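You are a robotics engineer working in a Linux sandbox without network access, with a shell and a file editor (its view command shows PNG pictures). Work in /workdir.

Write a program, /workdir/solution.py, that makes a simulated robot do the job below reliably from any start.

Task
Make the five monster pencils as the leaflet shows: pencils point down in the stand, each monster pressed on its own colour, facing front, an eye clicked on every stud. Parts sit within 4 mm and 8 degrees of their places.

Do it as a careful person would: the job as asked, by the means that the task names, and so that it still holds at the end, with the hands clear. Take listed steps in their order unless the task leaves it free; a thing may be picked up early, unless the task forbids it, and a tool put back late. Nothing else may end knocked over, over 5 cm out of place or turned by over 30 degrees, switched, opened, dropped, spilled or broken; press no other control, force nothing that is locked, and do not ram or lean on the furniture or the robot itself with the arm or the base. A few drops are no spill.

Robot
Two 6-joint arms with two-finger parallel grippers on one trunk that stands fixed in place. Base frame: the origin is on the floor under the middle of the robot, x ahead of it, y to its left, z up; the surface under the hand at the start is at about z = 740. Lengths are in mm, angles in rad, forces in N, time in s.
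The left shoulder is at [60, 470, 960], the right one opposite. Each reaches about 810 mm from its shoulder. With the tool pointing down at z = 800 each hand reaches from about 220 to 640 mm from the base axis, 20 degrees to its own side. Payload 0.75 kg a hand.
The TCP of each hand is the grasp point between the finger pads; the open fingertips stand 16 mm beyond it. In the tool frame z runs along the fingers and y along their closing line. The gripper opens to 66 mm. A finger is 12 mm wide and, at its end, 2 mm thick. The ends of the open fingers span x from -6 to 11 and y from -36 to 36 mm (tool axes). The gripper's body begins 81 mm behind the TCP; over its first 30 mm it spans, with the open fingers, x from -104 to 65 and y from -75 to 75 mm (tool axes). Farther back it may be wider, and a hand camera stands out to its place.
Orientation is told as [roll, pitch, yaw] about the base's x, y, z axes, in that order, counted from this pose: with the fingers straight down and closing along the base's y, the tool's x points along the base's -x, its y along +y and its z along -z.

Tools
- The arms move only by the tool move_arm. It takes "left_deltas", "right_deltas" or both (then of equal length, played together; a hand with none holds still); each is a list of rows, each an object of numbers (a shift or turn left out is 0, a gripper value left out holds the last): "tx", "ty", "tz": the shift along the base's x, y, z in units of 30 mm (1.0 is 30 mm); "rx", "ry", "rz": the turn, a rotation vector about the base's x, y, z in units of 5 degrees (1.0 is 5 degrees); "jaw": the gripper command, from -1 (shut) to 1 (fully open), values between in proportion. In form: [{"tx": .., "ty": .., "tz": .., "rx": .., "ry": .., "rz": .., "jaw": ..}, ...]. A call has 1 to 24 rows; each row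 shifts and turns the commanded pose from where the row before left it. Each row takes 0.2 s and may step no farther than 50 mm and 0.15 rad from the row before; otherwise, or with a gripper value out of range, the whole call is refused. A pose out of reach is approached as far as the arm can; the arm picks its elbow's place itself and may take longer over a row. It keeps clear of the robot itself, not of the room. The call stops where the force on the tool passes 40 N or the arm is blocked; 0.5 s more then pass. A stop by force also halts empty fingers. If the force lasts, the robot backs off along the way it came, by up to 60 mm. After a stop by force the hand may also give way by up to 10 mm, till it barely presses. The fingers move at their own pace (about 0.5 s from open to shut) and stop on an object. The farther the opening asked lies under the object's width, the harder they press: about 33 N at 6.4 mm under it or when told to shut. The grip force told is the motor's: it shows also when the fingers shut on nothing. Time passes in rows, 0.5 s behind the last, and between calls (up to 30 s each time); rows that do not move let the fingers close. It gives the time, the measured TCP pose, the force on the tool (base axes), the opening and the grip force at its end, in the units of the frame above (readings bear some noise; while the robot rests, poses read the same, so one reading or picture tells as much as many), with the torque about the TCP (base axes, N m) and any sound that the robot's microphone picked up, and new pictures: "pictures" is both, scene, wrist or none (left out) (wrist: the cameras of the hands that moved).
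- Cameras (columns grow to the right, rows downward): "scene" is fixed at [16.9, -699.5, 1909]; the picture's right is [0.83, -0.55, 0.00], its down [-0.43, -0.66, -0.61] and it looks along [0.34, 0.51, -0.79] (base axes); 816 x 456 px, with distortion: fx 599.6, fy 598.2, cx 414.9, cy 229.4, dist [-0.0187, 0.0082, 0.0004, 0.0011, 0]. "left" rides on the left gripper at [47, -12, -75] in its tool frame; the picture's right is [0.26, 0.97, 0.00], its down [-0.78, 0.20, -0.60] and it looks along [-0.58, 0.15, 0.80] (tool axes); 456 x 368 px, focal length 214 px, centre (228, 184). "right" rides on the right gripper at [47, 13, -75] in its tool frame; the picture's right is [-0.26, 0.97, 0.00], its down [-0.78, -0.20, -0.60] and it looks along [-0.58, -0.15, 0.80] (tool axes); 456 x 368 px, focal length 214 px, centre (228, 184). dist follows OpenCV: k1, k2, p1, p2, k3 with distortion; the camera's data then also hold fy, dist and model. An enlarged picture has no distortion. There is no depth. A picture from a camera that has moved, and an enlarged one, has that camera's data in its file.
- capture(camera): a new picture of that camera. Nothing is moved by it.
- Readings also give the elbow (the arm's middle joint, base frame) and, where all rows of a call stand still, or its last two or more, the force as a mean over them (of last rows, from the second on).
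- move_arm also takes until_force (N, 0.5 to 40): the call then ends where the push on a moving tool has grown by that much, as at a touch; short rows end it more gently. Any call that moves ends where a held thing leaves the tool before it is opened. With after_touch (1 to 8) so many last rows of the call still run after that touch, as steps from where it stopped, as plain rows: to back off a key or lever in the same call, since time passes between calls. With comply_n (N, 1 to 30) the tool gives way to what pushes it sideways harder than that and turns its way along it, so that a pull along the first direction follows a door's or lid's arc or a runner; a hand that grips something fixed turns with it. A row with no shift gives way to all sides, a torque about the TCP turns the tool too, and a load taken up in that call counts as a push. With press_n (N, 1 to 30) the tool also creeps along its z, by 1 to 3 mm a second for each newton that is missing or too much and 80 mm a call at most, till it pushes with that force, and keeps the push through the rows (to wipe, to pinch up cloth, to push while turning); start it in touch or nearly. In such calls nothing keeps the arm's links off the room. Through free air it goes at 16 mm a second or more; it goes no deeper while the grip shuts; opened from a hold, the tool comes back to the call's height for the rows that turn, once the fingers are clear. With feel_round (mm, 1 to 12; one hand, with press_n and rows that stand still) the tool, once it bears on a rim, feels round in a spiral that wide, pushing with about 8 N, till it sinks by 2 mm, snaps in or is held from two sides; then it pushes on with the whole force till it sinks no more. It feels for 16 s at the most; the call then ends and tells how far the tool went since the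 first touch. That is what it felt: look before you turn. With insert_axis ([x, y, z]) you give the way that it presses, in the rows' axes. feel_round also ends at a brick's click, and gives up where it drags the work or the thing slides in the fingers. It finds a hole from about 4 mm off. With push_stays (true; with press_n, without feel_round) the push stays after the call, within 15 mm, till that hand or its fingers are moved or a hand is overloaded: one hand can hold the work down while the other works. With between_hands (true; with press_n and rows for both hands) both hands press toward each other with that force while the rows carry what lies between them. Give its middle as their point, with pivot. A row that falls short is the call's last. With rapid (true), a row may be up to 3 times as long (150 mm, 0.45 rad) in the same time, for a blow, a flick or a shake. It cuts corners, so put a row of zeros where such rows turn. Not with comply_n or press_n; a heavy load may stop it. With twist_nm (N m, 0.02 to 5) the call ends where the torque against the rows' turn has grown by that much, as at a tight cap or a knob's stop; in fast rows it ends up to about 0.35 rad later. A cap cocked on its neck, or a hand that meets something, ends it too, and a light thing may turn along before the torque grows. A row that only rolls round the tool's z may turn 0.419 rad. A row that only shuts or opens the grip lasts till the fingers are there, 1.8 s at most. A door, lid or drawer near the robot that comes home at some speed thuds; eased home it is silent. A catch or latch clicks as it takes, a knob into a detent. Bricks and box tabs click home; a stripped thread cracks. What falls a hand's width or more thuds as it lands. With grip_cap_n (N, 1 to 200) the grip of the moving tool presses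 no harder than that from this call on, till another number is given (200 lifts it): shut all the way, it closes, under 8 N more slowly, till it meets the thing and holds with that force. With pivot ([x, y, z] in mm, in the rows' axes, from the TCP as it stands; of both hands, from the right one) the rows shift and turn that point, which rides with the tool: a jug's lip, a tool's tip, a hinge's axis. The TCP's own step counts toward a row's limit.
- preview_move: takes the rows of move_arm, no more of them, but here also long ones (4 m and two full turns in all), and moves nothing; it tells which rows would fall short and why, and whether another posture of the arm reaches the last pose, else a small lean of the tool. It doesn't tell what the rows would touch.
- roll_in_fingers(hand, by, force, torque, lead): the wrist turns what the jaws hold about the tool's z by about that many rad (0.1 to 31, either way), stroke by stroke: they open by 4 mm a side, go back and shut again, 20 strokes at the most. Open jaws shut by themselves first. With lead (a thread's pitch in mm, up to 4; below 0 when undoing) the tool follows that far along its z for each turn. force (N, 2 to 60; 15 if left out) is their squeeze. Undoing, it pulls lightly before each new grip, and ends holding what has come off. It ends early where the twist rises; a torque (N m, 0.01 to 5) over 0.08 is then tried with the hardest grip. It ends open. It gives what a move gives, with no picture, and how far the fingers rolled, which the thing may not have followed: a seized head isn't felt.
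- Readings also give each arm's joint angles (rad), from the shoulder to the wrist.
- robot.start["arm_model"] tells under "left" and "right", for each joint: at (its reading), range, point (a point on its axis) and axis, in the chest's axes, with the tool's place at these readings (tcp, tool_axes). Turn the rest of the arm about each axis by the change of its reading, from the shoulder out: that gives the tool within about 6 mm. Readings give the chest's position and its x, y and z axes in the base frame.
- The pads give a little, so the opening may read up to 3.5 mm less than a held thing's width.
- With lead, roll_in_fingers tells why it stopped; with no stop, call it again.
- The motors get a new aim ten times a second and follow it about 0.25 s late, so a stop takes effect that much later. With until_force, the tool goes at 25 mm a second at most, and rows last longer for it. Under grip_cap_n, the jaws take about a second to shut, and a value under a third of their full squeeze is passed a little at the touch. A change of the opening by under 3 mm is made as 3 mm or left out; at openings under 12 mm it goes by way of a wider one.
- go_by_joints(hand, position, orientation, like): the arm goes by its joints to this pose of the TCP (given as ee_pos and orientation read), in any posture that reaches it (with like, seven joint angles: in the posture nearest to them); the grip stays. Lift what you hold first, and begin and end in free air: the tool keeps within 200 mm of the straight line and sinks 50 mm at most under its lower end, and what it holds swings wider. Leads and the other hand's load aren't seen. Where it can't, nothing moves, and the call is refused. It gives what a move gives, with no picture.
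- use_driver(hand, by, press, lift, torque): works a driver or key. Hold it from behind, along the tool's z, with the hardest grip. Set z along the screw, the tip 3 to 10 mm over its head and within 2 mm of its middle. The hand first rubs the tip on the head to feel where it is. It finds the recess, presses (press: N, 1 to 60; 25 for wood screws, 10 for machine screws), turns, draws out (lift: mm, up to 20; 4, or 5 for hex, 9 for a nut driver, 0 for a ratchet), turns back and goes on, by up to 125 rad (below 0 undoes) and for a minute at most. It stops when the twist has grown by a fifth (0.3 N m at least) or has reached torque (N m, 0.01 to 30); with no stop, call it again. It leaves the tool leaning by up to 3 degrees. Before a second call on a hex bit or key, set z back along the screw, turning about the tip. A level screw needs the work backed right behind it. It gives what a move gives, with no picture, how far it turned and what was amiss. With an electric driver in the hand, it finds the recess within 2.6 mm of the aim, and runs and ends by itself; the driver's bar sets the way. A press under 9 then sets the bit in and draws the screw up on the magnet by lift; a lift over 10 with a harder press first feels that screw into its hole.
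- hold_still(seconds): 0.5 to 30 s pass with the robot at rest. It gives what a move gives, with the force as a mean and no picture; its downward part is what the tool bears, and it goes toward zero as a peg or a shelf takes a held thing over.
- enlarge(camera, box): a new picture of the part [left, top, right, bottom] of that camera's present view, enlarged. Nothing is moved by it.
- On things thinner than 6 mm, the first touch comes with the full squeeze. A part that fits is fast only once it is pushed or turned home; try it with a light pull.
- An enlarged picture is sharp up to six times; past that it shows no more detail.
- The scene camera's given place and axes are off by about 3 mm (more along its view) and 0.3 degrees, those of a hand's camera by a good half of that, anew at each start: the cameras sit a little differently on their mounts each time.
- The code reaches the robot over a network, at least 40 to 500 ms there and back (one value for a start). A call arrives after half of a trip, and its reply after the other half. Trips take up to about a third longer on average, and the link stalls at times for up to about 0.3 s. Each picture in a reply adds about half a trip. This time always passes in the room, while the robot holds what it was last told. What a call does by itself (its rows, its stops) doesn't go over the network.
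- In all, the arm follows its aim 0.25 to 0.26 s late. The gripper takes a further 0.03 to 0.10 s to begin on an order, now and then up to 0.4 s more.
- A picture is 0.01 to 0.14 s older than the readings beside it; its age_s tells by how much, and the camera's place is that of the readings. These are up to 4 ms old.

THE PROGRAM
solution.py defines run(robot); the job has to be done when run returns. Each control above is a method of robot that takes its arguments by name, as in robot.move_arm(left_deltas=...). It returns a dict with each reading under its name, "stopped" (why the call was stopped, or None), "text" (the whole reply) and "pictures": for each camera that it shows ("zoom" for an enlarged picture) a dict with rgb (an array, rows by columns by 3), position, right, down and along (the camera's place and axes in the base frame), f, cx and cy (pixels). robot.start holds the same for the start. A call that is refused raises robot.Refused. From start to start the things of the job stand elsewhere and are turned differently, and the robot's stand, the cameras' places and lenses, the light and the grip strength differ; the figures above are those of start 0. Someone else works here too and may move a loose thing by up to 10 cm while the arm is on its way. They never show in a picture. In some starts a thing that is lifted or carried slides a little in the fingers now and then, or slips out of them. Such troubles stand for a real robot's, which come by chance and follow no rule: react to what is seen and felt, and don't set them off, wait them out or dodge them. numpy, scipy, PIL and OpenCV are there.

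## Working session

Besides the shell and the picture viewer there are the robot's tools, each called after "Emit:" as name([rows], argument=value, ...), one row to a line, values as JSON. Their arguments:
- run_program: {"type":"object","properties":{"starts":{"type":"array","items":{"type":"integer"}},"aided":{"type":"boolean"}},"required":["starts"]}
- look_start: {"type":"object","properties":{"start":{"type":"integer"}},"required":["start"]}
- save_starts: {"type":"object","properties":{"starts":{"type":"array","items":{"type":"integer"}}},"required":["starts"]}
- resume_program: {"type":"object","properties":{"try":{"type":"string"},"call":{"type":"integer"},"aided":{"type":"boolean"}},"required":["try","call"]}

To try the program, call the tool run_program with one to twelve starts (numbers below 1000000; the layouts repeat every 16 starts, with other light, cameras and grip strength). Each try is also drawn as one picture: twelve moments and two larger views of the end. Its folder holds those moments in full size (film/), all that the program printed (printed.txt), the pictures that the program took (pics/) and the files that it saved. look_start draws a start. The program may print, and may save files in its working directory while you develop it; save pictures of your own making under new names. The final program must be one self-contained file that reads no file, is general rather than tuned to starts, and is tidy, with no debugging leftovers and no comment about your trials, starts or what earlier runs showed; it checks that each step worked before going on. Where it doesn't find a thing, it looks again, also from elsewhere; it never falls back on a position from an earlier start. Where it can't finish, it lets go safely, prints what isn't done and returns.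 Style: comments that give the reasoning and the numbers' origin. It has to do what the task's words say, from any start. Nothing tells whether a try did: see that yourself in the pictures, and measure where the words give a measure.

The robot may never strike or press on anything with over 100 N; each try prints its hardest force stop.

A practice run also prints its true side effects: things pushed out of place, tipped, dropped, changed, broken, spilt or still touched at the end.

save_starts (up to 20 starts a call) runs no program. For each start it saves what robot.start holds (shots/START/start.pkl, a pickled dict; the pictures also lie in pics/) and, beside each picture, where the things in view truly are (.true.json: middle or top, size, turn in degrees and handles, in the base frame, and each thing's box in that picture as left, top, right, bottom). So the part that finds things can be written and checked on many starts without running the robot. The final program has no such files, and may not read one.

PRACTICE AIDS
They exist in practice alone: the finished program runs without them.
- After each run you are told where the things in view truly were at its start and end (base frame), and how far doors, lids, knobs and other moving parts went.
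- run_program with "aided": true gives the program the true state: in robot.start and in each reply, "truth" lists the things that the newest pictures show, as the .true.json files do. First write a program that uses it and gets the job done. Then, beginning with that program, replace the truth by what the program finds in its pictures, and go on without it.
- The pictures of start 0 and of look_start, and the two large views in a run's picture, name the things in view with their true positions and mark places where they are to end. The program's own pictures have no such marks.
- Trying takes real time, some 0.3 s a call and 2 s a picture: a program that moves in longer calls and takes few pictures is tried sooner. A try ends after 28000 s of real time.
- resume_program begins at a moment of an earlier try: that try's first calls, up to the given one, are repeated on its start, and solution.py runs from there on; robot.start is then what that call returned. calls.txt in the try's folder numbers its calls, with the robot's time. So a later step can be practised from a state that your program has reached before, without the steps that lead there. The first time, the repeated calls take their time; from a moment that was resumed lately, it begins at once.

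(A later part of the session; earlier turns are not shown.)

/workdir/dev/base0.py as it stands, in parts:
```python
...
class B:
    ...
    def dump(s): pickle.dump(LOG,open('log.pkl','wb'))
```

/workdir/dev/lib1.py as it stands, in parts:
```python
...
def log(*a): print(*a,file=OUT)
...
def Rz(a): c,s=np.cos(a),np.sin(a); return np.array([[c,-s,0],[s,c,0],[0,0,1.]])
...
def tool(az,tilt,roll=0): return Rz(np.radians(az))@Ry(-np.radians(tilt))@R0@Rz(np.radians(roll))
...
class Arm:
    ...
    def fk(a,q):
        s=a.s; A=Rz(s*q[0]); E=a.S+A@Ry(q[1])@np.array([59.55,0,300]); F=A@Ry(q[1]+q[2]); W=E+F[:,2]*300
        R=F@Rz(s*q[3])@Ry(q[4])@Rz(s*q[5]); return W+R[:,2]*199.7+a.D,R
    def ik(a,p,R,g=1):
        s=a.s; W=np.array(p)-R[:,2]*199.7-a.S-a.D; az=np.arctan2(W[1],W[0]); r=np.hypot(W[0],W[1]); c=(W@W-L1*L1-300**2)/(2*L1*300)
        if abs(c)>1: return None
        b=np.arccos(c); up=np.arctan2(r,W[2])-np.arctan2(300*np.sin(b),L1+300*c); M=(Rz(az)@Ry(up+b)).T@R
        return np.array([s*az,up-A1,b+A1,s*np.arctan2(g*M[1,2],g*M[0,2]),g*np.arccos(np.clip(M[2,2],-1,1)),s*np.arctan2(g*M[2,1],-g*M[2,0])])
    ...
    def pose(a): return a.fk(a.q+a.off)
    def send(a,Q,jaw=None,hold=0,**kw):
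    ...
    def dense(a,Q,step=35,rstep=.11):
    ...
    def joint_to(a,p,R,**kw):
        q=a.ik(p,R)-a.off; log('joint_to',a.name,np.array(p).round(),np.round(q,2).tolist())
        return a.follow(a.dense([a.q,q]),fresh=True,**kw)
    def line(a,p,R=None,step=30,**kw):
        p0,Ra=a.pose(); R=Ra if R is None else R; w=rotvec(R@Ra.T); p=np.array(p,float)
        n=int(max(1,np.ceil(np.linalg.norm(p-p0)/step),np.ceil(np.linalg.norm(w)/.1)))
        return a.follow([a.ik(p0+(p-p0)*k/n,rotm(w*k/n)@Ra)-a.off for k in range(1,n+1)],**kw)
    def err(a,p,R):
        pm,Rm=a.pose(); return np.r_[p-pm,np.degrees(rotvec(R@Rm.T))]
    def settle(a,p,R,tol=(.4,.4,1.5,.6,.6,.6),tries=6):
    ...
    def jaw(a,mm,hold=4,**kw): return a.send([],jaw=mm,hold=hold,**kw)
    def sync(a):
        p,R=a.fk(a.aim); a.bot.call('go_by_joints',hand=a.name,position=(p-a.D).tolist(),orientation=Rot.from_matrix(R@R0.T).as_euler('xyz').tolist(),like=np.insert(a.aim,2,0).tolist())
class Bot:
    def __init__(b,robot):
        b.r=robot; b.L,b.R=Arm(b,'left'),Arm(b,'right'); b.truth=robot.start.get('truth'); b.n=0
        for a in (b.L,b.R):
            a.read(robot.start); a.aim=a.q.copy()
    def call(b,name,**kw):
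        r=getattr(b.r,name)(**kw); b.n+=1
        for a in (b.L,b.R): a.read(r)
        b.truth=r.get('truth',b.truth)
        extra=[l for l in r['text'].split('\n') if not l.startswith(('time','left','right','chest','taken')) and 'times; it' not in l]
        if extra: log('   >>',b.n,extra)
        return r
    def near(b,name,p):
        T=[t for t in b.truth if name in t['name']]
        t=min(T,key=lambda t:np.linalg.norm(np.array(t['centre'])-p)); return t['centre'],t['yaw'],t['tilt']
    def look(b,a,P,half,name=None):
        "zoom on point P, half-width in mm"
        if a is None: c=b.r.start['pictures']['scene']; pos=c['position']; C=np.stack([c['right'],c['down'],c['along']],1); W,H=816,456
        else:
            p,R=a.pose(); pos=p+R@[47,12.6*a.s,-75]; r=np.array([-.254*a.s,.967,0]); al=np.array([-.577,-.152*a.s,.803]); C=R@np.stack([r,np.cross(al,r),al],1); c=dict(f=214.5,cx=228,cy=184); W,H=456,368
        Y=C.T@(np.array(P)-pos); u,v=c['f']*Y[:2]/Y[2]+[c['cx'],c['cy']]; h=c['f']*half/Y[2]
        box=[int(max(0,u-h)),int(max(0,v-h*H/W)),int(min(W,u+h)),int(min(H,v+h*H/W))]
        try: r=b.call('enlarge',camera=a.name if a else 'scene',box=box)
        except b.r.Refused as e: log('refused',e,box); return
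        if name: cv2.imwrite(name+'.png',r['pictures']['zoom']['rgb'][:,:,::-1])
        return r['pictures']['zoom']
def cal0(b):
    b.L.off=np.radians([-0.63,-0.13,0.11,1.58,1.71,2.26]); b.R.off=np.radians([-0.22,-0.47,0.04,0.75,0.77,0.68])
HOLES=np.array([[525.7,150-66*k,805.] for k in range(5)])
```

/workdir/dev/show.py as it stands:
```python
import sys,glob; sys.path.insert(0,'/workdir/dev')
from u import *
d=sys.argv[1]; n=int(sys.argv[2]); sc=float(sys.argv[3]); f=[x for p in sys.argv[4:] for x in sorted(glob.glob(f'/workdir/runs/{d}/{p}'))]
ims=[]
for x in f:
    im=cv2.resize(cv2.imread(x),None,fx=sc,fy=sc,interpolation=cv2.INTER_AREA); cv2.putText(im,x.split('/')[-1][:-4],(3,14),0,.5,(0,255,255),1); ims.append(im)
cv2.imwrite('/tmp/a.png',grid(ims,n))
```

View /tmp/a.png

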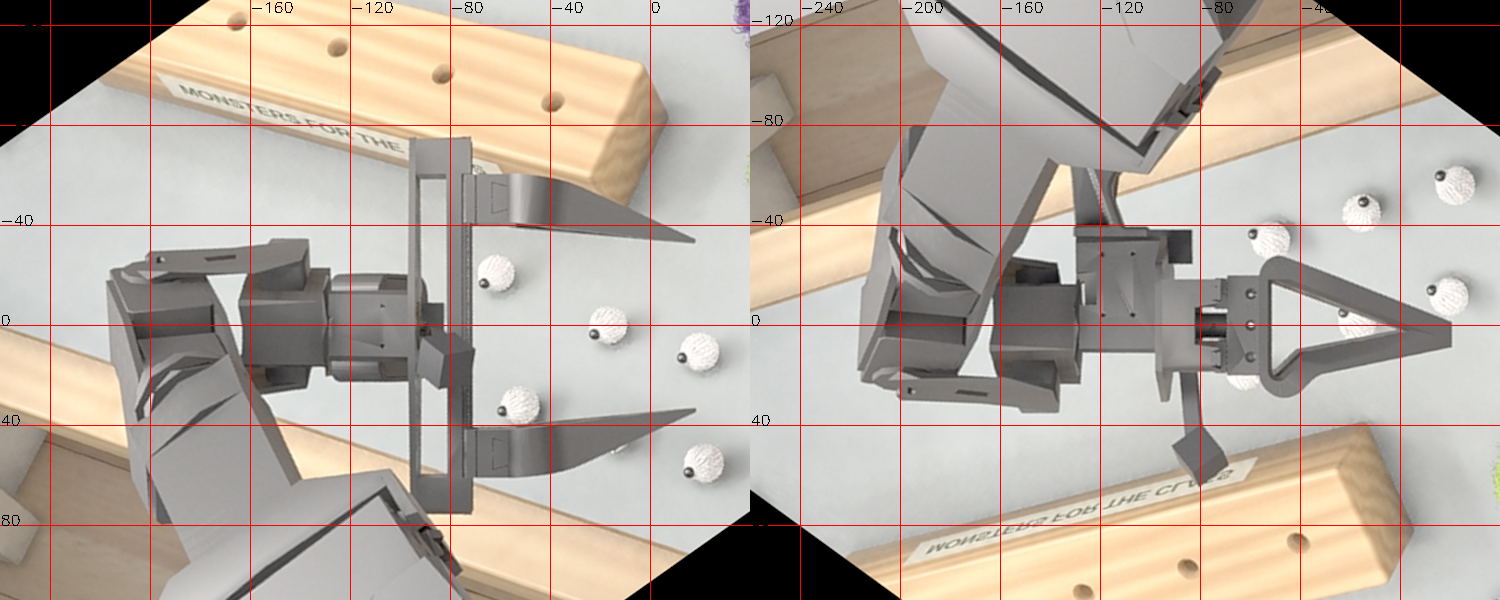

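```bash
cd /workdir; cat >> dev/lib1.py <<'E'
def watch(a,P,az,elev,dist):
    al=np.array([-.577,-.152*a.s,.803]); R=tool(0,54+elev); v=R@al; R=Rz(np.radians(az)-np.arctan2(v[1],v[0]))@R
    c=np.array(P)-R@al*dist; return c-R@[47,12.6*a.s,-75],R
E
sed -i "s/b.truth=robot.start.get('truth'); b.n=0/b.truth=robot.start.get('truth'); b.n=0; b.scene=robot.capture(camera='scene'); b.truth=b.scene.get('truth')/; s/c=b.r.start\['pictures'\]\['scene'\]/c=b.scene['pictures']['scene']/" dev/lib1.py
cat > dev/t6.py <<'E'
def run(robot):
    b=Bot(robot); cal0(b); L,A=b.L,b.R; L.sync(); A.sync(); L.jaw(66)
    for m,k,az,tilt,mode in (((530,-317),2,10,50,'plain'),((615,-280),4,25,35,'feel'),((615,-355),3,10,50,'plain')):
        g=np.array([*m,792.]); _,yaw,_=b.near('monster',g); Rg=tool(az+yaw+90,tilt); t=g-Rg[:,2]*8
        A.joint_to(t+[-60,0,140],Rg,jaw=66); A.line(t-Rg[:,2]*55,Rg); A.settle(t-Rg[:,2]*50,Rg,tol=(1,1,3,1,1,1)); b.look(A,g,55,f'a{k}')
        A.line(t,Rg,step=8); A.settle(t,Rg,tol=(1,1,2,1,1,1)); log('before',b.near('monster',g))
        A.jaw(0); p,R=A.pose(); log('gap',A.gap,A.grip,p,b.near('monster',g)); b.look(A,g,70,f'b{k}')
        A.line(p+[0,0,40],R,step=8); log('up',A.F,b.near('monster',p)); A.line(p+[-90,0,220],R)
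        H=HOLES[k]+[-.7,2,0]; c=np.array(b.near('pencil',H+[0,0,37])[0]); top=np.r_[(H+(c-H)*2.2)[:2],929.5]
        P,Ro=watch(L,top+[0,0,20],-55,-5,200); L.joint_to(P+[-40,30,40],Ro); L.line(P,Ro)
        Rp=tool(az,tilt); A.joint_to(top+[-90,-20,80],Rp); A.line(top+[0,0,55]-Rp[:,2]*8,Rp); b.call('capture',camera='right')
        p,R=A.pose(); cm,yaw,tl=b.near('monster',p); rel=R.T@(np.array(cm)-p); log('inhand',rel,yaw,tl)
        Rp=Rz(np.radians(-90-yaw))@R; t=top+[0,0,27]-Rp@rel
        A.line(t+[0,0,12],Rp); A.settle(t+[0,0,8],Rp); b.look(L,top+[0,0,25],60,f'c{k}'); b.look(A,top+[0,0,20],60,f'd{k}'); b.call('capture',camera='scene')
        st=lambda s: log(s,A.err(t,Rp),'F',A.F,b.near('monster',top),b.near('pencil',c))
        st('hover')
        if mode=='plain':
            for z in (0,-8,-16,-24,-32,-40,-48):
                r=A.line(t+[0,0,z],Rp,step=3); st(z)
                if r['stopped'] or A.F[2]>25: break
        else:
            A.line(t+[0,0,1],Rp,step=3); A.send([],hold=4,press_n=20,insert_axis=[0,0,-1],feel_round=5); A.aim=A.q.copy(); st('feel')
        b.look(L,top+[0,0,15],60,f'e{k}')
        A.jaw(66); st('open'); p,R=A.pose(); A.line(p-R[:,2]*70+[0,0,10]); st('back'); b.look(L,top+[0,0,15],60,f'f{k}'); A.line(A.pose()[0]+[-60,-60,40]); A.sync()
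    log(b.n)
E
cat dev/lib1.py dev/t6.py > solution.py; tail -3 runs/009_start0/calls.txt
```

```text
127 251.9 s move_arm
128 254.0 s move_arm
129 254.6 s enlarge
```

Emit:
resume_program(try="009_start0", call=128, aided=true)

```text
start 0: the program ran to its end; ended at 450 s after 107 calls; force stops 0; side effects: none; picture: runs/010_start0/film.png
truly, at the start (base frame, mm): class pencil middle [507.0, 347.0, 767.0], turned -90.0 degrees; class pencil middle [507.0, 233.0, 767.0], turned -90.0 degrees; class pencil middle [507.0, 385.0, 767.0], turned -90.0 degrees; class pencil middle [507.0, 309.0, 767.0], turned -90.0 degrees; class pencil middle [507.0, 271.0, 767.0], turned -90.0 degrees; knitted monster middle [530.0, -242.0, 792.0], turned -81.0 degrees; snap-on eye middle [442.0, -101.0, 758.0], turned -98.0 degrees; knitted monster middle [615.0, -205.0, 792.0], turned -90.0 degrees; snap-on eye middle [432.0, -172.0, 758.0], turned -107.0 degrees; snap-on eye middle [432.0, -223.0, 758.0], turned -126.0 degrees; knitted monster middle [530.0, -317.0, 792.0], turned -93.0 degrees; snap-on eye middle [432.0, -276.0, 758.0], turned -97.0 degrees; snap-on eye middle [377.0, -145.0, 758.0], turned -126.0 degrees; knitted monster middle [615.0, -355.0, 792.0], turned -104.0 degrees; snap-on eye middle [377.0, -199.0, 758.0], turned -50.0 degrees; knitted monster middle [615.0, -280.0, 792.0], turned -85.0 degrees
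truly, at the end (base frame, mm): class pencil middle [521.0, 145.0, 842.0], turned -56.0 degrees; class pencil middle [519.0, 81.0, 842.0], turned -90.0 degrees; class pencil middle [524.0, 15.0, 842.0], turned -113.0 degrees; class pencil middle [523.0, -48.0, 842.0], turned -151.0 degrees; class pencil middle [519.0, -118.0, 842.0], turned -90.0 degrees; knitted monster middle [526.0, -242.0, 792.0], turned -81.0 degrees; snap-on eye middle [423.0, -89.0, 757.0], turned -112.0 degrees; knitted monster middle [611.0, -206.0, 792.0], turned -90.0 degrees; snap-on eye middle [429.0, -172.0, 758.0], turned -107.0 degrees; snap-on eye middle [428.0, -223.0, 758.0], turned -126.0 degrees; knitted monster middle [424.0, -33.0, 764.0], turned -159.0 degrees; snap-on eye middle [428.0, -276.0, 758.0], turned -98.0 degrees; snap-on eye middle [372.0, -146.0, 758.0], turned -126.0 degrees; knitted monster middle [692.0, -46.0, 762.0], turned -91.0 degrees; snap-on eye middle [374.0, -199.0, 758.0], turned -50.0 degrees; knitted monster middle [396.0, -139.0, 771.0], turned 27.0 degrees
```

```bash
cd /workdir; d=$(ls runs | tail -1); cat runs/$d/o.txt | sed 's/  */ /g; s/\.0,/,/g; s/\.0\]/]/g' | grep -v joint_to; python3 dev/show.py $d 6 .7 '?2.png' '?4.png' '?3.png'
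```

```text
 settle right 1 [-0.3 -0.1 1.2 0.2 0.2 -0.1]
 settle right 0 [ 1. -0.2 0.2 -0. -0. -0.1]
before ([530, -317, 792], -93, 0)
gap 44.2 33.1 [ 523.9 -317.1 796.8] ([530, -317, 792], -93, 0)
up [ 6.7 3.2 -6.5] ([530, -318, 832], -93, 1)
inhand [-1.4 1. 9.6] -90.0 1
 settle right 2 [-0.1 -0.1 0.1 0.2 -0.5 0.4]
hover [-0.1 -0.1 -7.9 0.2 -0.5 0.4] F [3.3 4.3 1.5] ([522, 12, 963], -90, 1) ([524, 17, 842], -66, 2)
0 [-0.3 -0.2 -0.6 0.3 0.1 -0.1] F [ 5.9 10. 1.8] ([522, 12, 957], -90, 1) ([524, 17, 842], -66, 2)
-8 [-1.9 -2.4 0.4 -0.7 1.2 -0.3] F [4.4 8. 9.6] ([524, 14, 956], -90, 2) ([526, 19, 842], -66, 2)
-16 [-1.1 -1.8 0.6 -1.2 1.1 -0.3] F [ 6.1 10.3 15.3] ([523, 14, 956], -90, 2) ([525, 18, 842], -67, 2)
-24 [-3. -0.8 1.4 -1.3 1.9 -0.1] F [ 3.8 5.9 23.6] ([525, 13, 955], -90, 3) ([526, 18, 842], -67, 2)
-32 [10.5 4.8 78.1 3. -4. 0.4] F [0.3 2.3 2.4] ([503, 5, 874], -82, 81) ([529, 21, 842], -90, 5)
-40 [ 1.3 1.1 51.7 0.9 -1. 0.1] F [-1. 1.3 -4.1] ([513, 9, 901], -81, 85) ([532, 24, 843], -89, 9)
-48 [-0.3 0.3 47.9 -0.1 -0.2 0.1] F [ 7. 14.8 -3.3] ([514, 10, 905], -81, 86) ([533, 24, 844], -90, 9)
 >> 33 ['heard: thud']
open [-1.2 0.6 43.7 -0.1 0.4 -0. ] F [ 7.5 13.4 -2.7] ([426, -33, 764], -159, 91) ([523, 19, 842], -113, 2)
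back [ 49.4 11.7 -13.8 -0.7 0.6 0.3] F [ 8.2 12.2 -0.9] ([426, -33, 764], -159, 91) ([523, 19, 842], -113, 2)
 settle right 2 [-0.5 0.2 0.1 -0.1 0.1 -0.1]
 settle right 0 [-0.9 0.4 -1.2 -0.1 0.3 0.1]
before ([614, -280, 792], -85, 0)
gap 44.6 32.9 [ 612.8 -283. 798.6] ([615, -280, 792], -86, 0)
up [-1.3 -0.3 -5.5] ([612, -281, 825], -86, 0)
inhand [-0.3 1.6 8.7] -90.0 1
 settle right 5 [-0.3 0.2 2.2 0.5 -0.4 -0. ]
hover [-0.3 0.2 -5.8 0.5 -0.4 -0. ] F [-6.1 -4.9 -1.2] ([527, -117, 963], -90, 0) ([526, -114, 842], -89, 3)
 >> 64 ['the right tool went since the first touch: [-6.8, -9, -70.5]']
feel [ 5.1 5.9 72.2 -0.4 0.5 0.3] F [-1.2 -0.6 3. ] ([518, -125, 885], -71, 79) ([540, -109, 842], -87, 7)
open [ 4.9 6.4 73.6 -0.4 0.9 0.2] F [1.8 2.5 3.3] ([612, -206, 792], -90, 0) ([533, -115, 842], -89, 2)
back [40.5 24.7 12.2 0. 0.2 0.3] F [ 7.4 6.7 -1.3] ([612, -206, 792], -90, 0) ([533, -115, 842], -89, 2)
 settle right 1 [-0.6 0.1 0.5 0.1 -0.1 0.1]
 settle right 1 [ 0. 0.4 1. -0.3 0.3 0.1]
before ([612, -356, 792], -107, 0)
gap 43.4 32.9 [ 609.2 -354.4 796.1] ([612, -356, 792], -108, 1)
up [ 7.1 3.4 -6.2] ([611, -356, 829], -107, 1)
inhand [0.5 1.4 6.7] -90.0 1
 settle right 5 [-0.5 -0.6 0.9 0.4 0.5 0.6]
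hover [-0.5 -0.6 -7.1 0.4 0.5 0.6] F [-5.5 -8.1 0.3] ([538, -44, 964], -91, 2) ([531, -45, 842], -119, 2)
0 [ 0.5 -2.9 -2.7 -0.6 0.3 0.2] F [2.5 3.9 2.2] ([537, -42, 960], -90, 1) ([531, -45, 842], -119, 2)
-8 [-2.2 -1.8 1.2 -0.3 1.4 -0.8] F [ 4.4 7. 11.3] ([539, -43, 956], -89, 2) ([532, -45, 842], -119, 2)
-16 [-1.6 0.2 1.3 -0.7 0.8 -0. ] F [ 0.5 1.5 15.4] ([539, -45, 956], -90, 1) ([531, -46, 842], -119, 1)
-24 [-3.1 -1.5 1.8 -1.5 1.9 -0.2] F [ 2. 3. 23.1] ([540, -44, 956], -90, 2) ([532, -45, 842], -119, 2)
-32 [-2.9 -3.6 3.4 -1.8 2.3 -0.8] F [ 3. 3.9 31.7] ([541, -41, 955], -90, 4) ([531, -45, 842], -119, 2)
open [ 6.6 6. 71.8 2.2 -3.6 0.6] F [ 0.7 -0.5 -0.2] ([424, -33, 764], -159, 91) ([523, -48, 842], -151, 2)
back [56.7 14. 19.9 3.1 -4.1 0.9] F [ 7.6 9.7 -1.9] ([424, -33, 764], -159, 91) ([523, -48, 842], -151, 2)
106
```

View /tmp/a.png

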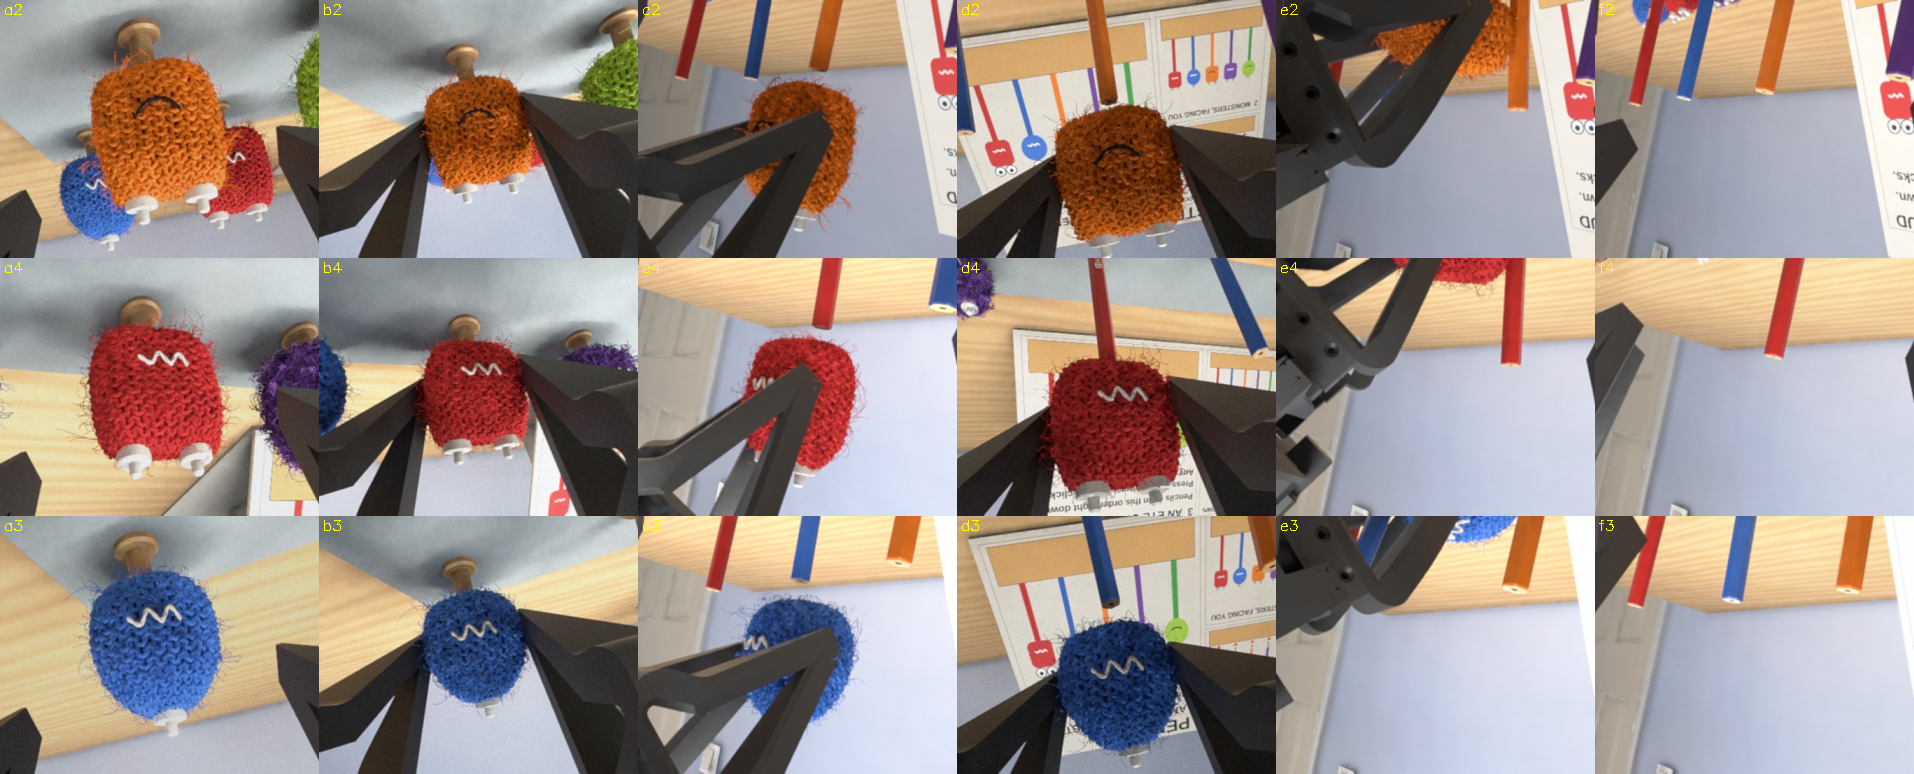

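```bash
cd /workdir; cat > dev/t7.py <<'E'
def run(robot):
    b=Bot(robot); cal0(b); L,A=b.L,b.R; L.sync(); A.sync(); D=[]
    def rec(a,tag):
        r=a.send([],hold=3,pictures='wrist'); D.append((a.name,tag,a.aim.copy(),a.q.copy(),r))
    A.joint_to([300,-380,1000],tool(0,0))
    for a,y,az,tilt in ((L,100,0,35),(L,20,-25,55),(A,-70,0,35),(A,-20,25,55)):
        if a is A and az==0: L.joint_to([300,380,1000],tool(0,0))
        R=tool(az,tilt); t=np.array([515,y,805.])-R@[6,0,16]
        a.joint_to(t+[-30,0,90],R,jaw=50); a.line(t+[0,0,10],R); a.settle(t+[0,0,6],R); rec(a,'free')
        p0=a.fk(a.aim+a.off)
        for z in (15,25,35,45,55,35,15):
            a.send(a.dense([a.aim,a.ik(p0[0]-[0,0,z],p0[1])-a.off],4)); rec(a,z); log(a.name,z,a.err(t,R),a.F)
        a.line(t+[-30,0,100],R); a.sync()
    pickle.dump(D,open('D.pkl','wb'))
    # peg capture
    g=np.array([530,-242,792.]); Rg=tool(9,45); t=g-Rg[:,2]*8
    A.joint_to(t+[-60,0,140],Rg,jaw=66); A.line(t-Rg[:,2]*55,Rg); A.line(t,Rg,step=8); A.settle(t,Rg); A.jaw(0); p,R=A.pose()
    for d in ((1.5,0),(0,2.5),(-2.5,0),(0,-3.2),(4,0)):
        A.line(p+[0,0,40],R,step=8); A.line(p+[*d,30],R,step=8); A.settle(p+[*d,27],R); o=[b.near('monster',g)[0]]
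        for z in (20,12,4):
            A.line(p+[*d,z],R,step=3); o+=[b.near('monster',g)[0],A.err(p+[*d,z],R)[:3]]
        log(d,*o)
    A.line(p+[0,0,50],R,step=8); S=np.array([350,-30,1000.]); A.line(p+[-100,50,200],R); A.joint_to(S,tool(20,50))
    for n,el in (('m0',55),('m1',30),('m2',0)):
        P,Ro=watch(L,S-[0,0,10],-65,el,170); L.joint_to(P,Ro,jaw=66); L.settle(P,Ro,tries=1); b.look(L,S+A.pose()[1][:,2]*8-[0,0,12],36,n)
    L.joint_to([300,380,1000],tool(0,0)); A.joint_to(p+[-60,0,120],R); A.line(p+[0,0,32],R); A.settle(p+[0,0,27],R); A.line(p,R,step=3); A.jaw(66); A.line(p-R[:,2]*70+[0,0,30])
    g=np.array([377,-250,760.]); Rg=tool(-21,35); t=g-Rg[:,2]*10-Rg[:,0]*2.5
    A.joint_to(t+[-20,0,100],Rg,jaw=40); A.line(t-Rg[:,2]*40,Rg); A.settle(t-Rg[:,2]*35,Rg); b.look(A,g,25,'e0');  A.line(t,Rg,step=6); A.settle(t,Rg); A.jaw(0); log('eye',A.gap,A.pose()[0]-t,b.near('eye',g)); b.look(A,g,25,'e1')
    A.line(t+[0,0,100]); A.joint_to(S,tool(0,35)); A.settle(S,tool(0,35)); c=S+A.pose()[1][:,2]*10; b.look(A,c,25,'e2'); log(b.near('eye',c),c)
    for n,el in (('e3',50),('e4',25),('e5',0)):
        P,Ro=watch(L,c,-55,el,150); L.joint_to(P,Ro); L.settle(P,Ro,tries=1); b.look(L,c,25,n)
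E
cat dev/lib1.py dev/t7.py > solution.py
```

```text
(no output)
```

Emit:
run_program(starts=[0], aided=true)

```text
start 0: the program ran to its end; ended at 401 s after 222 calls; force stops 2, the hardest at 40 N; side effects: mp eye is still touched; picture: runs/011_start0/film.png
truly, at the start (base frame, mm): class pencil middle [507.0, 347.0, 767.0], turned -90.0 degrees; class pencil middle [507.0, 233.0, 767.0], turned -90.0 degrees; class pencil middle [507.0, 385.0, 767.0], turned -90.0 degrees; class pencil middle [507.0, 309.0, 767.0], turned -90.0 degrees; class pencil middle [507.0, 271.0, 767.0], turned -90.0 degrees; knitted monster middle [530.0, -242.0, 792.0], turned -81.0 degrees; snap-on eye middle [442.0, -101.0, 758.0], turned -98.0 degrees; knitted monster middle [615.0, -205.0, 792.0], turned -90.0 degrees; snap-on eye middle [432.0, -172.0, 758.0], turned -107.0 degrees; snap-on eye middle [432.0, -223.0, 758.0], turned -126.0 degrees; knitted monster middle [530.0, -317.0, 792.0], turned -93.0 degrees; snap-on eye middle [432.0, -276.0, 758.0], turned -97.0 degrees; snap-on eye middle [377.0, -145.0, 758.0], turned -126.0 degrees; knitted monster middle [615.0, -355.0, 792.0], turned -104.0 degrees; snap-on eye middle [377.0, -199.0, 758.0], turned -50.0 degrees; knitted monster middle [615.0, -280.0, 792.0], turned -85.0 degrees
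truly, at the end (base frame, mm): class pencil middle [507.0, 345.0, 767.0], turned -91.0 degrees; class pencil middle [505.0, 231.0, 767.0], turned -91.0 degrees; class pencil middle [507.0, 383.0, 767.0], turned -91.0 degrees; class pencil middle [506.0, 307.0, 767.0], turned -91.0 degrees; class pencil middle [506.0, 269.0, 767.0], turned -91.0 degrees; knitted monster middle [564.0, -241.0, 768.0], turned -47.0 degrees; snap-on eye middle [437.0, -102.0, 758.0], turned -99.0 degrees; knitted monster middle [608.0, -208.0, 792.0], turned -90.0 degrees; snap-on eye middle [426.0, -173.0, 758.0], turned -108.0 degrees; snap-on eye middle [426.0, -224.0, 758.0], turned -126.0 degrees; knitted monster middle [522.0, -319.0, 792.0], turned -94.0 degrees; snap-on eye middle [425.0, -277.0, 758.0], turned -98.0 degrees; snap-on eye middle [371.0, -146.0, 758.0], turned -127.0 degrees; knitted monster middle [607.0, -358.0, 792.0], turned -104.0 degrees; snap-on eye middle [371.0, -199.0, 758.0], turned -51.0 degrees; knitted monster middle [608.0, -283.0, 792.0], turned -87.0 degrees
```

```bash
cd /workdir; d=$(ls runs | tail -1); cat runs/$d/o.txt | sed 's/  */ /g; s/\.0,/,/g; s/\.0\]/]/g' | grep -v -E "joint_to|settle"; python3 dev/show.py $d 3 1 'm?.png' 'e?.png'
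```

```text
left 15 [-4.2 1.9 -2.5 0.1 1.3 -0.8] [-5. 4.8 10.7]
left 25 [-6. 4. -2.2 0.2 2. -0.2] [-7.4 6. 17.9]
left 35 [-8.6 5.9 -2.2 0.5 2.9 0.2] [-8.2 4. 23.4]
left 45 [-11.3 7.9 -2.2 1. 3.8 0.5] [-11.4 7.5 30.8]
left 55 [-13.2 9.4 -2.1 1.2 4.7 0.8] [-14.2 10.3 35.5]
left 35 [-12.9 9. -2.3 0.6 3.8 1.7] [ 1. 2.4 18.3]
left 15 [-8.2 5.6 -2.2 0.3 2.1 0.7] [ 6. -4.8 8.6]
left 15 [-1.8 3.8 -3.5 0.5 0.6 0.7] [-3. 5.6 10.5]
left 25 [-4.1 6.4 -3.1 1. 1.6 0.9] [-3.4 5.1 13.9]
left 35 [-6.6 8.5 -3. 1.4 2.4 0.9] [-5.1 6.5 17.1]
left 45 [-8.5 11.1 -2.7 1.8 3.2 1.3] [-3.4 5.9 22.3]
left 55 [-11.1 13.5 -2.4 2.3 4.1 1.3] [-4.7 7.1 25.7]
left 35 [-9.9 10.3 -2.8 1.7 3. 0.6] [ 3. -4.1 14.9]
left 15 [-5.2 6. -3.4 0.7 0.9 0.3] [ 3.9 -4. 7. ]
right 15 [-2.9 -3.1 -6. -0.2 0.4 -0.8] [-2.7 -1. 15.9]
right 25 [-4.5 -4.5 -5.9 -0.4 1.2 -1.2] [-5.5 -4. 22.5]
right 35 [-6.4 -6.4 -6. -0.6 2. -1.6] [-6.4 -5.4 27.6]
right 45 [-8.3 -8. -5.9 -1. 2.7 -2. ] [-12.5 -11.5 32.9]
 >> 70 ['stops so far: 1, the hardest at 40 N', 'stopped in row 3 (right hand): the force on the tool passed its limit at 40 N (the readings are from after the stop); the commanded pose is now the measured one']
STOP stopped in row 3 (right hand): the force on the tool passed its limit at 40 N (the readings are from after the stop); the commanded pose is now the measured one
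 >> 71 ['stops so far: 1, the hardest at 40 N']
right 55 [-9.7 -9.3 -6.7 -1. 3.2 -2.1] [2.5 3.6 0.6]
 >> 72 ['stops so far: 1, the hardest at 40 N']
 >> 73 ['stops so far: 1, the hardest at 40 N']
right 35 [-9.2 -8.7 -6.5 -1. 2.7 -2.2] [ 0.8 -2.7 12.9]
 >> 74 ['stops so far: 1, the hardest at 40 N']
 >> 75 ['stops so far: 1, the hardest at 40 N']
right 15 [-4.1 -5. -6.2 -0.3 0.9 -1.1] [3.4 3.4 5.1]
 >> 76 ['stops so far: 1, the hardest at 40 N']
 >> 77 ['stops so far: 1, the hardest at 40 N']
 >> 78 ['stops so far: 1, the hardest at 40 N']
 >> 79 ['stops so far: 1, the hardest at 40 N']
 >> 80 ['stops so far: 1, the hardest at 40 N']
 >> 81 ['stops so far: 1, the hardest at 40 N']
 >> 82 ['stops so far: 1, the hardest at 40 N']
 >> 83 ['stops so far: 1, the hardest at 40 N']
 >> 84 ['stops so far: 1, the hardest at 40 N']
 >> 85 ['stops so far: 1, the hardest at 40 N']
 >> 86 ['stops so far: 1, the hardest at 40 N']
 >> 87 ['stops so far: 1, the hardest at 40 N']
 >> 88 ['stops so far: 1, the hardest at 40 N']
right 15 [-0.8 -3.1 -6.6 -1.1 0.3 0.4] [-1.1 -2.3 14.2]
 >> 89 ['stops so far: 1, the hardest at 40 N']
 >> 90 ['stops so far: 1, the hardest at 40 N']
right 25 [-4.2 -3.9 -6.3 -1.8 1. 0.3] [-4.7 -7.2 19.5]
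 >> 91 ['stops so far: 1, the hardest at 40 N']
 >> 92 ['stops so far: 1, the hardest at 40 N']
right 35 [-8.6 -3.9 -5.8 -2.4 1.8 0.9] [-5.3 -9.9 23. ]
 >> 93 ['stops so far: 1, the hardest at 40 N']
 >> 94 ['stops so far: 1, the hardest at 40 N']
right 45 [-10.4 -5.6 -6.1 -2.1 3. 0.3] [-13.4 -16.6 32.1]
 >> 95 ['stops so far: 2, the hardest at 40 N', 'stopped in row 3 (right hand): the force on the tool passed its limit at 40 N (the readings are from after the stop); the commanded pose is now the measured one']
STOP stopped in row 3 (right hand): the force on the tool passed its limit at 40 N (the readings are from after the stop); the commanded pose is now the measured one
 >> 96 ['stops so far: 2, the hardest at 40 N']
right 55 [-11.5 -6.2 -6.7 -2.1 3.5 0.1] [ 1.5 1.5 -0.9]
 >> 97 ['stops so far: 2, the hardest at 40 N']
 >> 98 ['stops so far: 2, the hardest at 40 N']
right 35 [-7.9 -5.1 -5.8 -2.7 1.7 1.2] [ 0.7 -0.2 13.5]
 >> 99 ['stops so far: 2, the hardest at 40 N']
 >> 100 ['stops so far: 2, the hardest at 40 N']
right 15 [-2.3 -3.6 -6.6 -1.3 0.4 0.6] [3.8 5.1 5. ]
 >> 101 ['stops so far: 2, the hardest at 40 N']
 >> 102 ['stops so far: 2, the hardest at 40 N']
 >> 103 ['stops so far: 2, the hardest at 40 N']
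 >> 104 ['stops so far: 2, the hardest at 40 N']
 >> 105 ['stops so far: 2, the hardest at 40 N']
 >> 106 ['stops so far: 2, the hardest at 40 N']
 >> 107 ['stops so far: 2, the hardest at 40 N']
 >> 108 ['stops so far: 2, the hardest at 40 N']
 >> 109 ['stops so far: 2, the hardest at 40 N']
 >> 110 ['stops so far: 2, the hardest at 40 N']
 >> 111 ['stops so far: 2, the hardest at 40 N']
 >> 112 ['stops so far: 2, the hardest at 40 N']
 >> 113 ['stops so far: 2, the hardest at 40 N']
 >> 114 ['stops so far: 2, the hardest at 40 N']
 >> 115 ['stops so far: 2, the hardest at 40 N']
 >> 116 ['stops so far: 2, the hardest at 40 N']
 >> 117 ['stops so far: 2, the hardest at 40 N']
 >> 118 ['stops so far: 2, the hardest at 40 N']
 >> 119 ['stops so far: 2, the hardest at 40 N']
 >> 120 ['stops so far: 2, the hardest at 40 N']
 >> 121 ['stops so far: 2, the hardest at 40 N']
 >> 122 ['stops so far: 2, the hardest at 40 N']
 >> 123 ['stops so far: 2, the hardest at 40 N']
(1.5, 0) [533, -241, 820] [533, -240, 820] [-1.2 -1.8 -6.6] [538, -239, 819] [ -4.6 -2.1 -13.2] [545, -238, 815] [ -6.3 -2.5 -13.6]
 >> 124 ['stops so far: 2, the hardest at 40 N']
 >> 125 ['stops so far: 2, the hardest at 40 N']
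 >> 126 ['stops so far: 2, the hardest at 40 N']
 >> 127 ['stops so far: 2, the hardest at 40 N']
 >> 128 ['stops so far: 2, the hardest at 40 N']
 >> 129 ['stops so far: 2, the hardest at 40 N']
 >> 130 ['stops so far: 2, the hardest at 40 N']
 >> 131 ['stops so far: 2, the hardest at 40 N']
 >> 132 ['stops so far: 2, the hardest at 40 N']
 >> 133 ['stops so far: 2, the hardest at 40 N']
 >> 134 ['stops so far: 2, the hardest at 40 N']
(0, 2.5) [533, -239, 830] [532, -237, 823] [ 0.9 -2. -1. ] [534, -237, 820] [-1.7 -1.5 -5.9] [540, -236, 819] [ -4.8 -2. -12.6]
 >> 135 ['stops so far: 2, the hardest at 40 N']
 >> 136 ['stops so far: 2, the hardest at 40 N']
 >> 137 ['stops so far: 2, the hardest at 40 N']
 >> 138 ['stops so far: 2, the hardest at 40 N']
 >> 139 ['stops so far: 2, the hardest at 40 N']
 >> 140 ['stops so far: 2, the hardest at 40 N']
 >> 141 ['stops so far: 2, the hardest at 40 N']
 >> 142 ['stops so far: 2, the hardest at 40 N']
 >> 143 ['stops so far: 2, the hardest at 40 N']
 >> 144 ['stops so far: 2, the hardest at 40 N']
 >> 145 ['stops so far: 2, the hardest at 40 N']
(-2.5, 0) [534, -241, 829] [532, -241, 820] [1.3 0.2 1.4] [534, -239, 819] [-1.4 -1.4 -5.3] [539, -239, 818] [ -5.6 -2.3 -11.9]
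 >> 146 ['stops so far: 2, the hardest at 40 N']
 >> 147 ['stops so far: 2, the hardest at 40 N']
 >> 148 ['stops so far: 2, the hardest at 40 N']
 >> 149 ['stops so far: 2, the hardest at 40 N']
 >> 150 ['stops so far: 2, the hardest at 40 N']
 >> 151 ['stops so far: 2, the hardest at 40 N']
 >> 152 ['stops so far: 2, the hardest at 40 N']
 >> 153 ['stops so far: 2, the hardest at 40 N']
 >> 154 ['stops so far: 2, the hardest at 40 N']
 >> 155 ['stops so far: 2, the hardest at 40 N']
 >> 156 ['stops so far: 2, the hardest at 40 N']
(0, -3.2) [536, -245, 828] [536, -246, 820] [0.4 1.5 0.9] [538, -243, 818] [-1.7 -0.6 -4.7] [542, -242, 817] [ -4.9 -2.1 -11. ]
 >> 157 ['stops so far: 2, the hardest at 40 N']
 >> 158 ['stops so far: 2, the hardest at 40 N']
 >> 159 ['stops so far: 2, the hardest at 40 N']
 >> 160 ['stops so far: 2, the hardest at 40 N']
 >> 161 ['stops so far: 2, the hardest at 40 N']
 >> 162 ['stops so far: 2, the hardest at 40 N']
(4, 0) [542, -241, 828] [543, -241, 822] [-1.2 0.1 -0.1] [543, -240, 817] [-0.6 -0.7 -3. ] [546, -239, 814] [-4.1 -1.6 -8.3]
 >> 163 ['stops so far: 2, the hardest at 40 N']
 >> 164 ['stops so far: 2, the hardest at 40 N']
 >> 165 ['stops so far: 2, the hardest at 40 N']
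 >> 166 ['stops so far: 2, the hardest at 40 N']
 >> 167 ['stops so far: 2, the hardest at 40 N']
 >> 168 ['stops so far: 2, the hardest at 40 N']
 >> 170 ['stops so far: 2, the hardest at 40 N']
 >> 171 ['stops so far: 2, the hardest at 40 N']
 >> 173 ['stops so far: 2, the hardest at 40 N']
 >> 174 ['stops so far: 2, the hardest at 40 N']
 >> 176 ['stops so far: 2, the hardest at 40 N']
 >> 177 ['stops so far: 2, the hardest at 40 N']
 >> 178 ['stops so far: 2, the hardest at 40 N']
 >> 179 ['stops so far: 2, the hardest at 40 N']
 >> 180 ['stops so far: 2, the hardest at 40 N']
 >> 181 ['stops so far: 2, the hardest at 40 N']
 >> 182 ['stops so far: 2, the hardest at 40 N']
 >> 183 ['stops so far: 2, the hardest at 40 N']
 >> 184 ['stops so far: 2, the hardest at 40 N']
 >> 185 ['stops so far: 2, the hardest at 40 N']
 >> 186 ['stops so far: 2, the hardest at 40 N']
 >> 187 ['stops so far: 2, the hardest at 40 N']
 >> 188 ['stops so far: 2, the hardest at 40 N']
 >> 189 ['stops so far: 2, the hardest at 40 N']
 >> 190 ['stops so far: 2, the hardest at 40 N']
 >> 191 ['stops so far: 2, the hardest at 40 N']
 >> 192 ['stops so far: 2, the hardest at 40 N']
 >> 194 ['stops so far: 2, the hardest at 40 N']
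 >> 195 ['stops so far: 2, the hardest at 40 N']
 >> 196 ['stops so far: 2, the hardest at 40 N']
 >> 197 ['stops so far: 2, the hardest at 40 N']
 >> 198 ['stops so far: 2, the hardest at 40 N']
 >> 199 ['stops so far: 2, the hardest at 40 N']
 >> 200 ['stops so far: 2, the hardest at 40 N']
 >> 201 ['stops so far: 2, the hardest at 40 N']
eye 17.3 [0.2 2.7 0.9] ([371, -199, 758], -51, 0)
 >> 203 ['stops so far: 2, the hardest at 40 N']
 >> 204 ['stops so far: 2, the hardest at 40 N']
 >> 205 ['stops so far: 2, the hardest at 40 N']
 >> 206 ['stops so far: 2, the hardest at 40 N']
 >> 207 ['stops so far: 2, the hardest at 40 N']
 >> 208 ['stops so far: 2, the hardest at 40 N']
 >> 209 ['stops so far: 2, the hardest at 40 N']
 >> 210 ['stops so far: 2, the hardest at 40 N']
([437, -102, 758], -99, 0) [355.7 -30. 991.8]
 >> 212 ['stops so far: 2, the hardest at 40 N']
 >> 213 ['stops so far: 2, the hardest at 40 N']
 >> 214 ['stops so far: 2, the hardest at 40 N']
 >> 216 ['stops so far: 2, the hardest at 40 N']
 >> 217 ['stops so far: 2, the hardest at 40 N']
 >> 219 ['stops so far: 2, the hardest at 40 N']
 >> 220 ['stops so far: 2, the hardest at 40 N']
```

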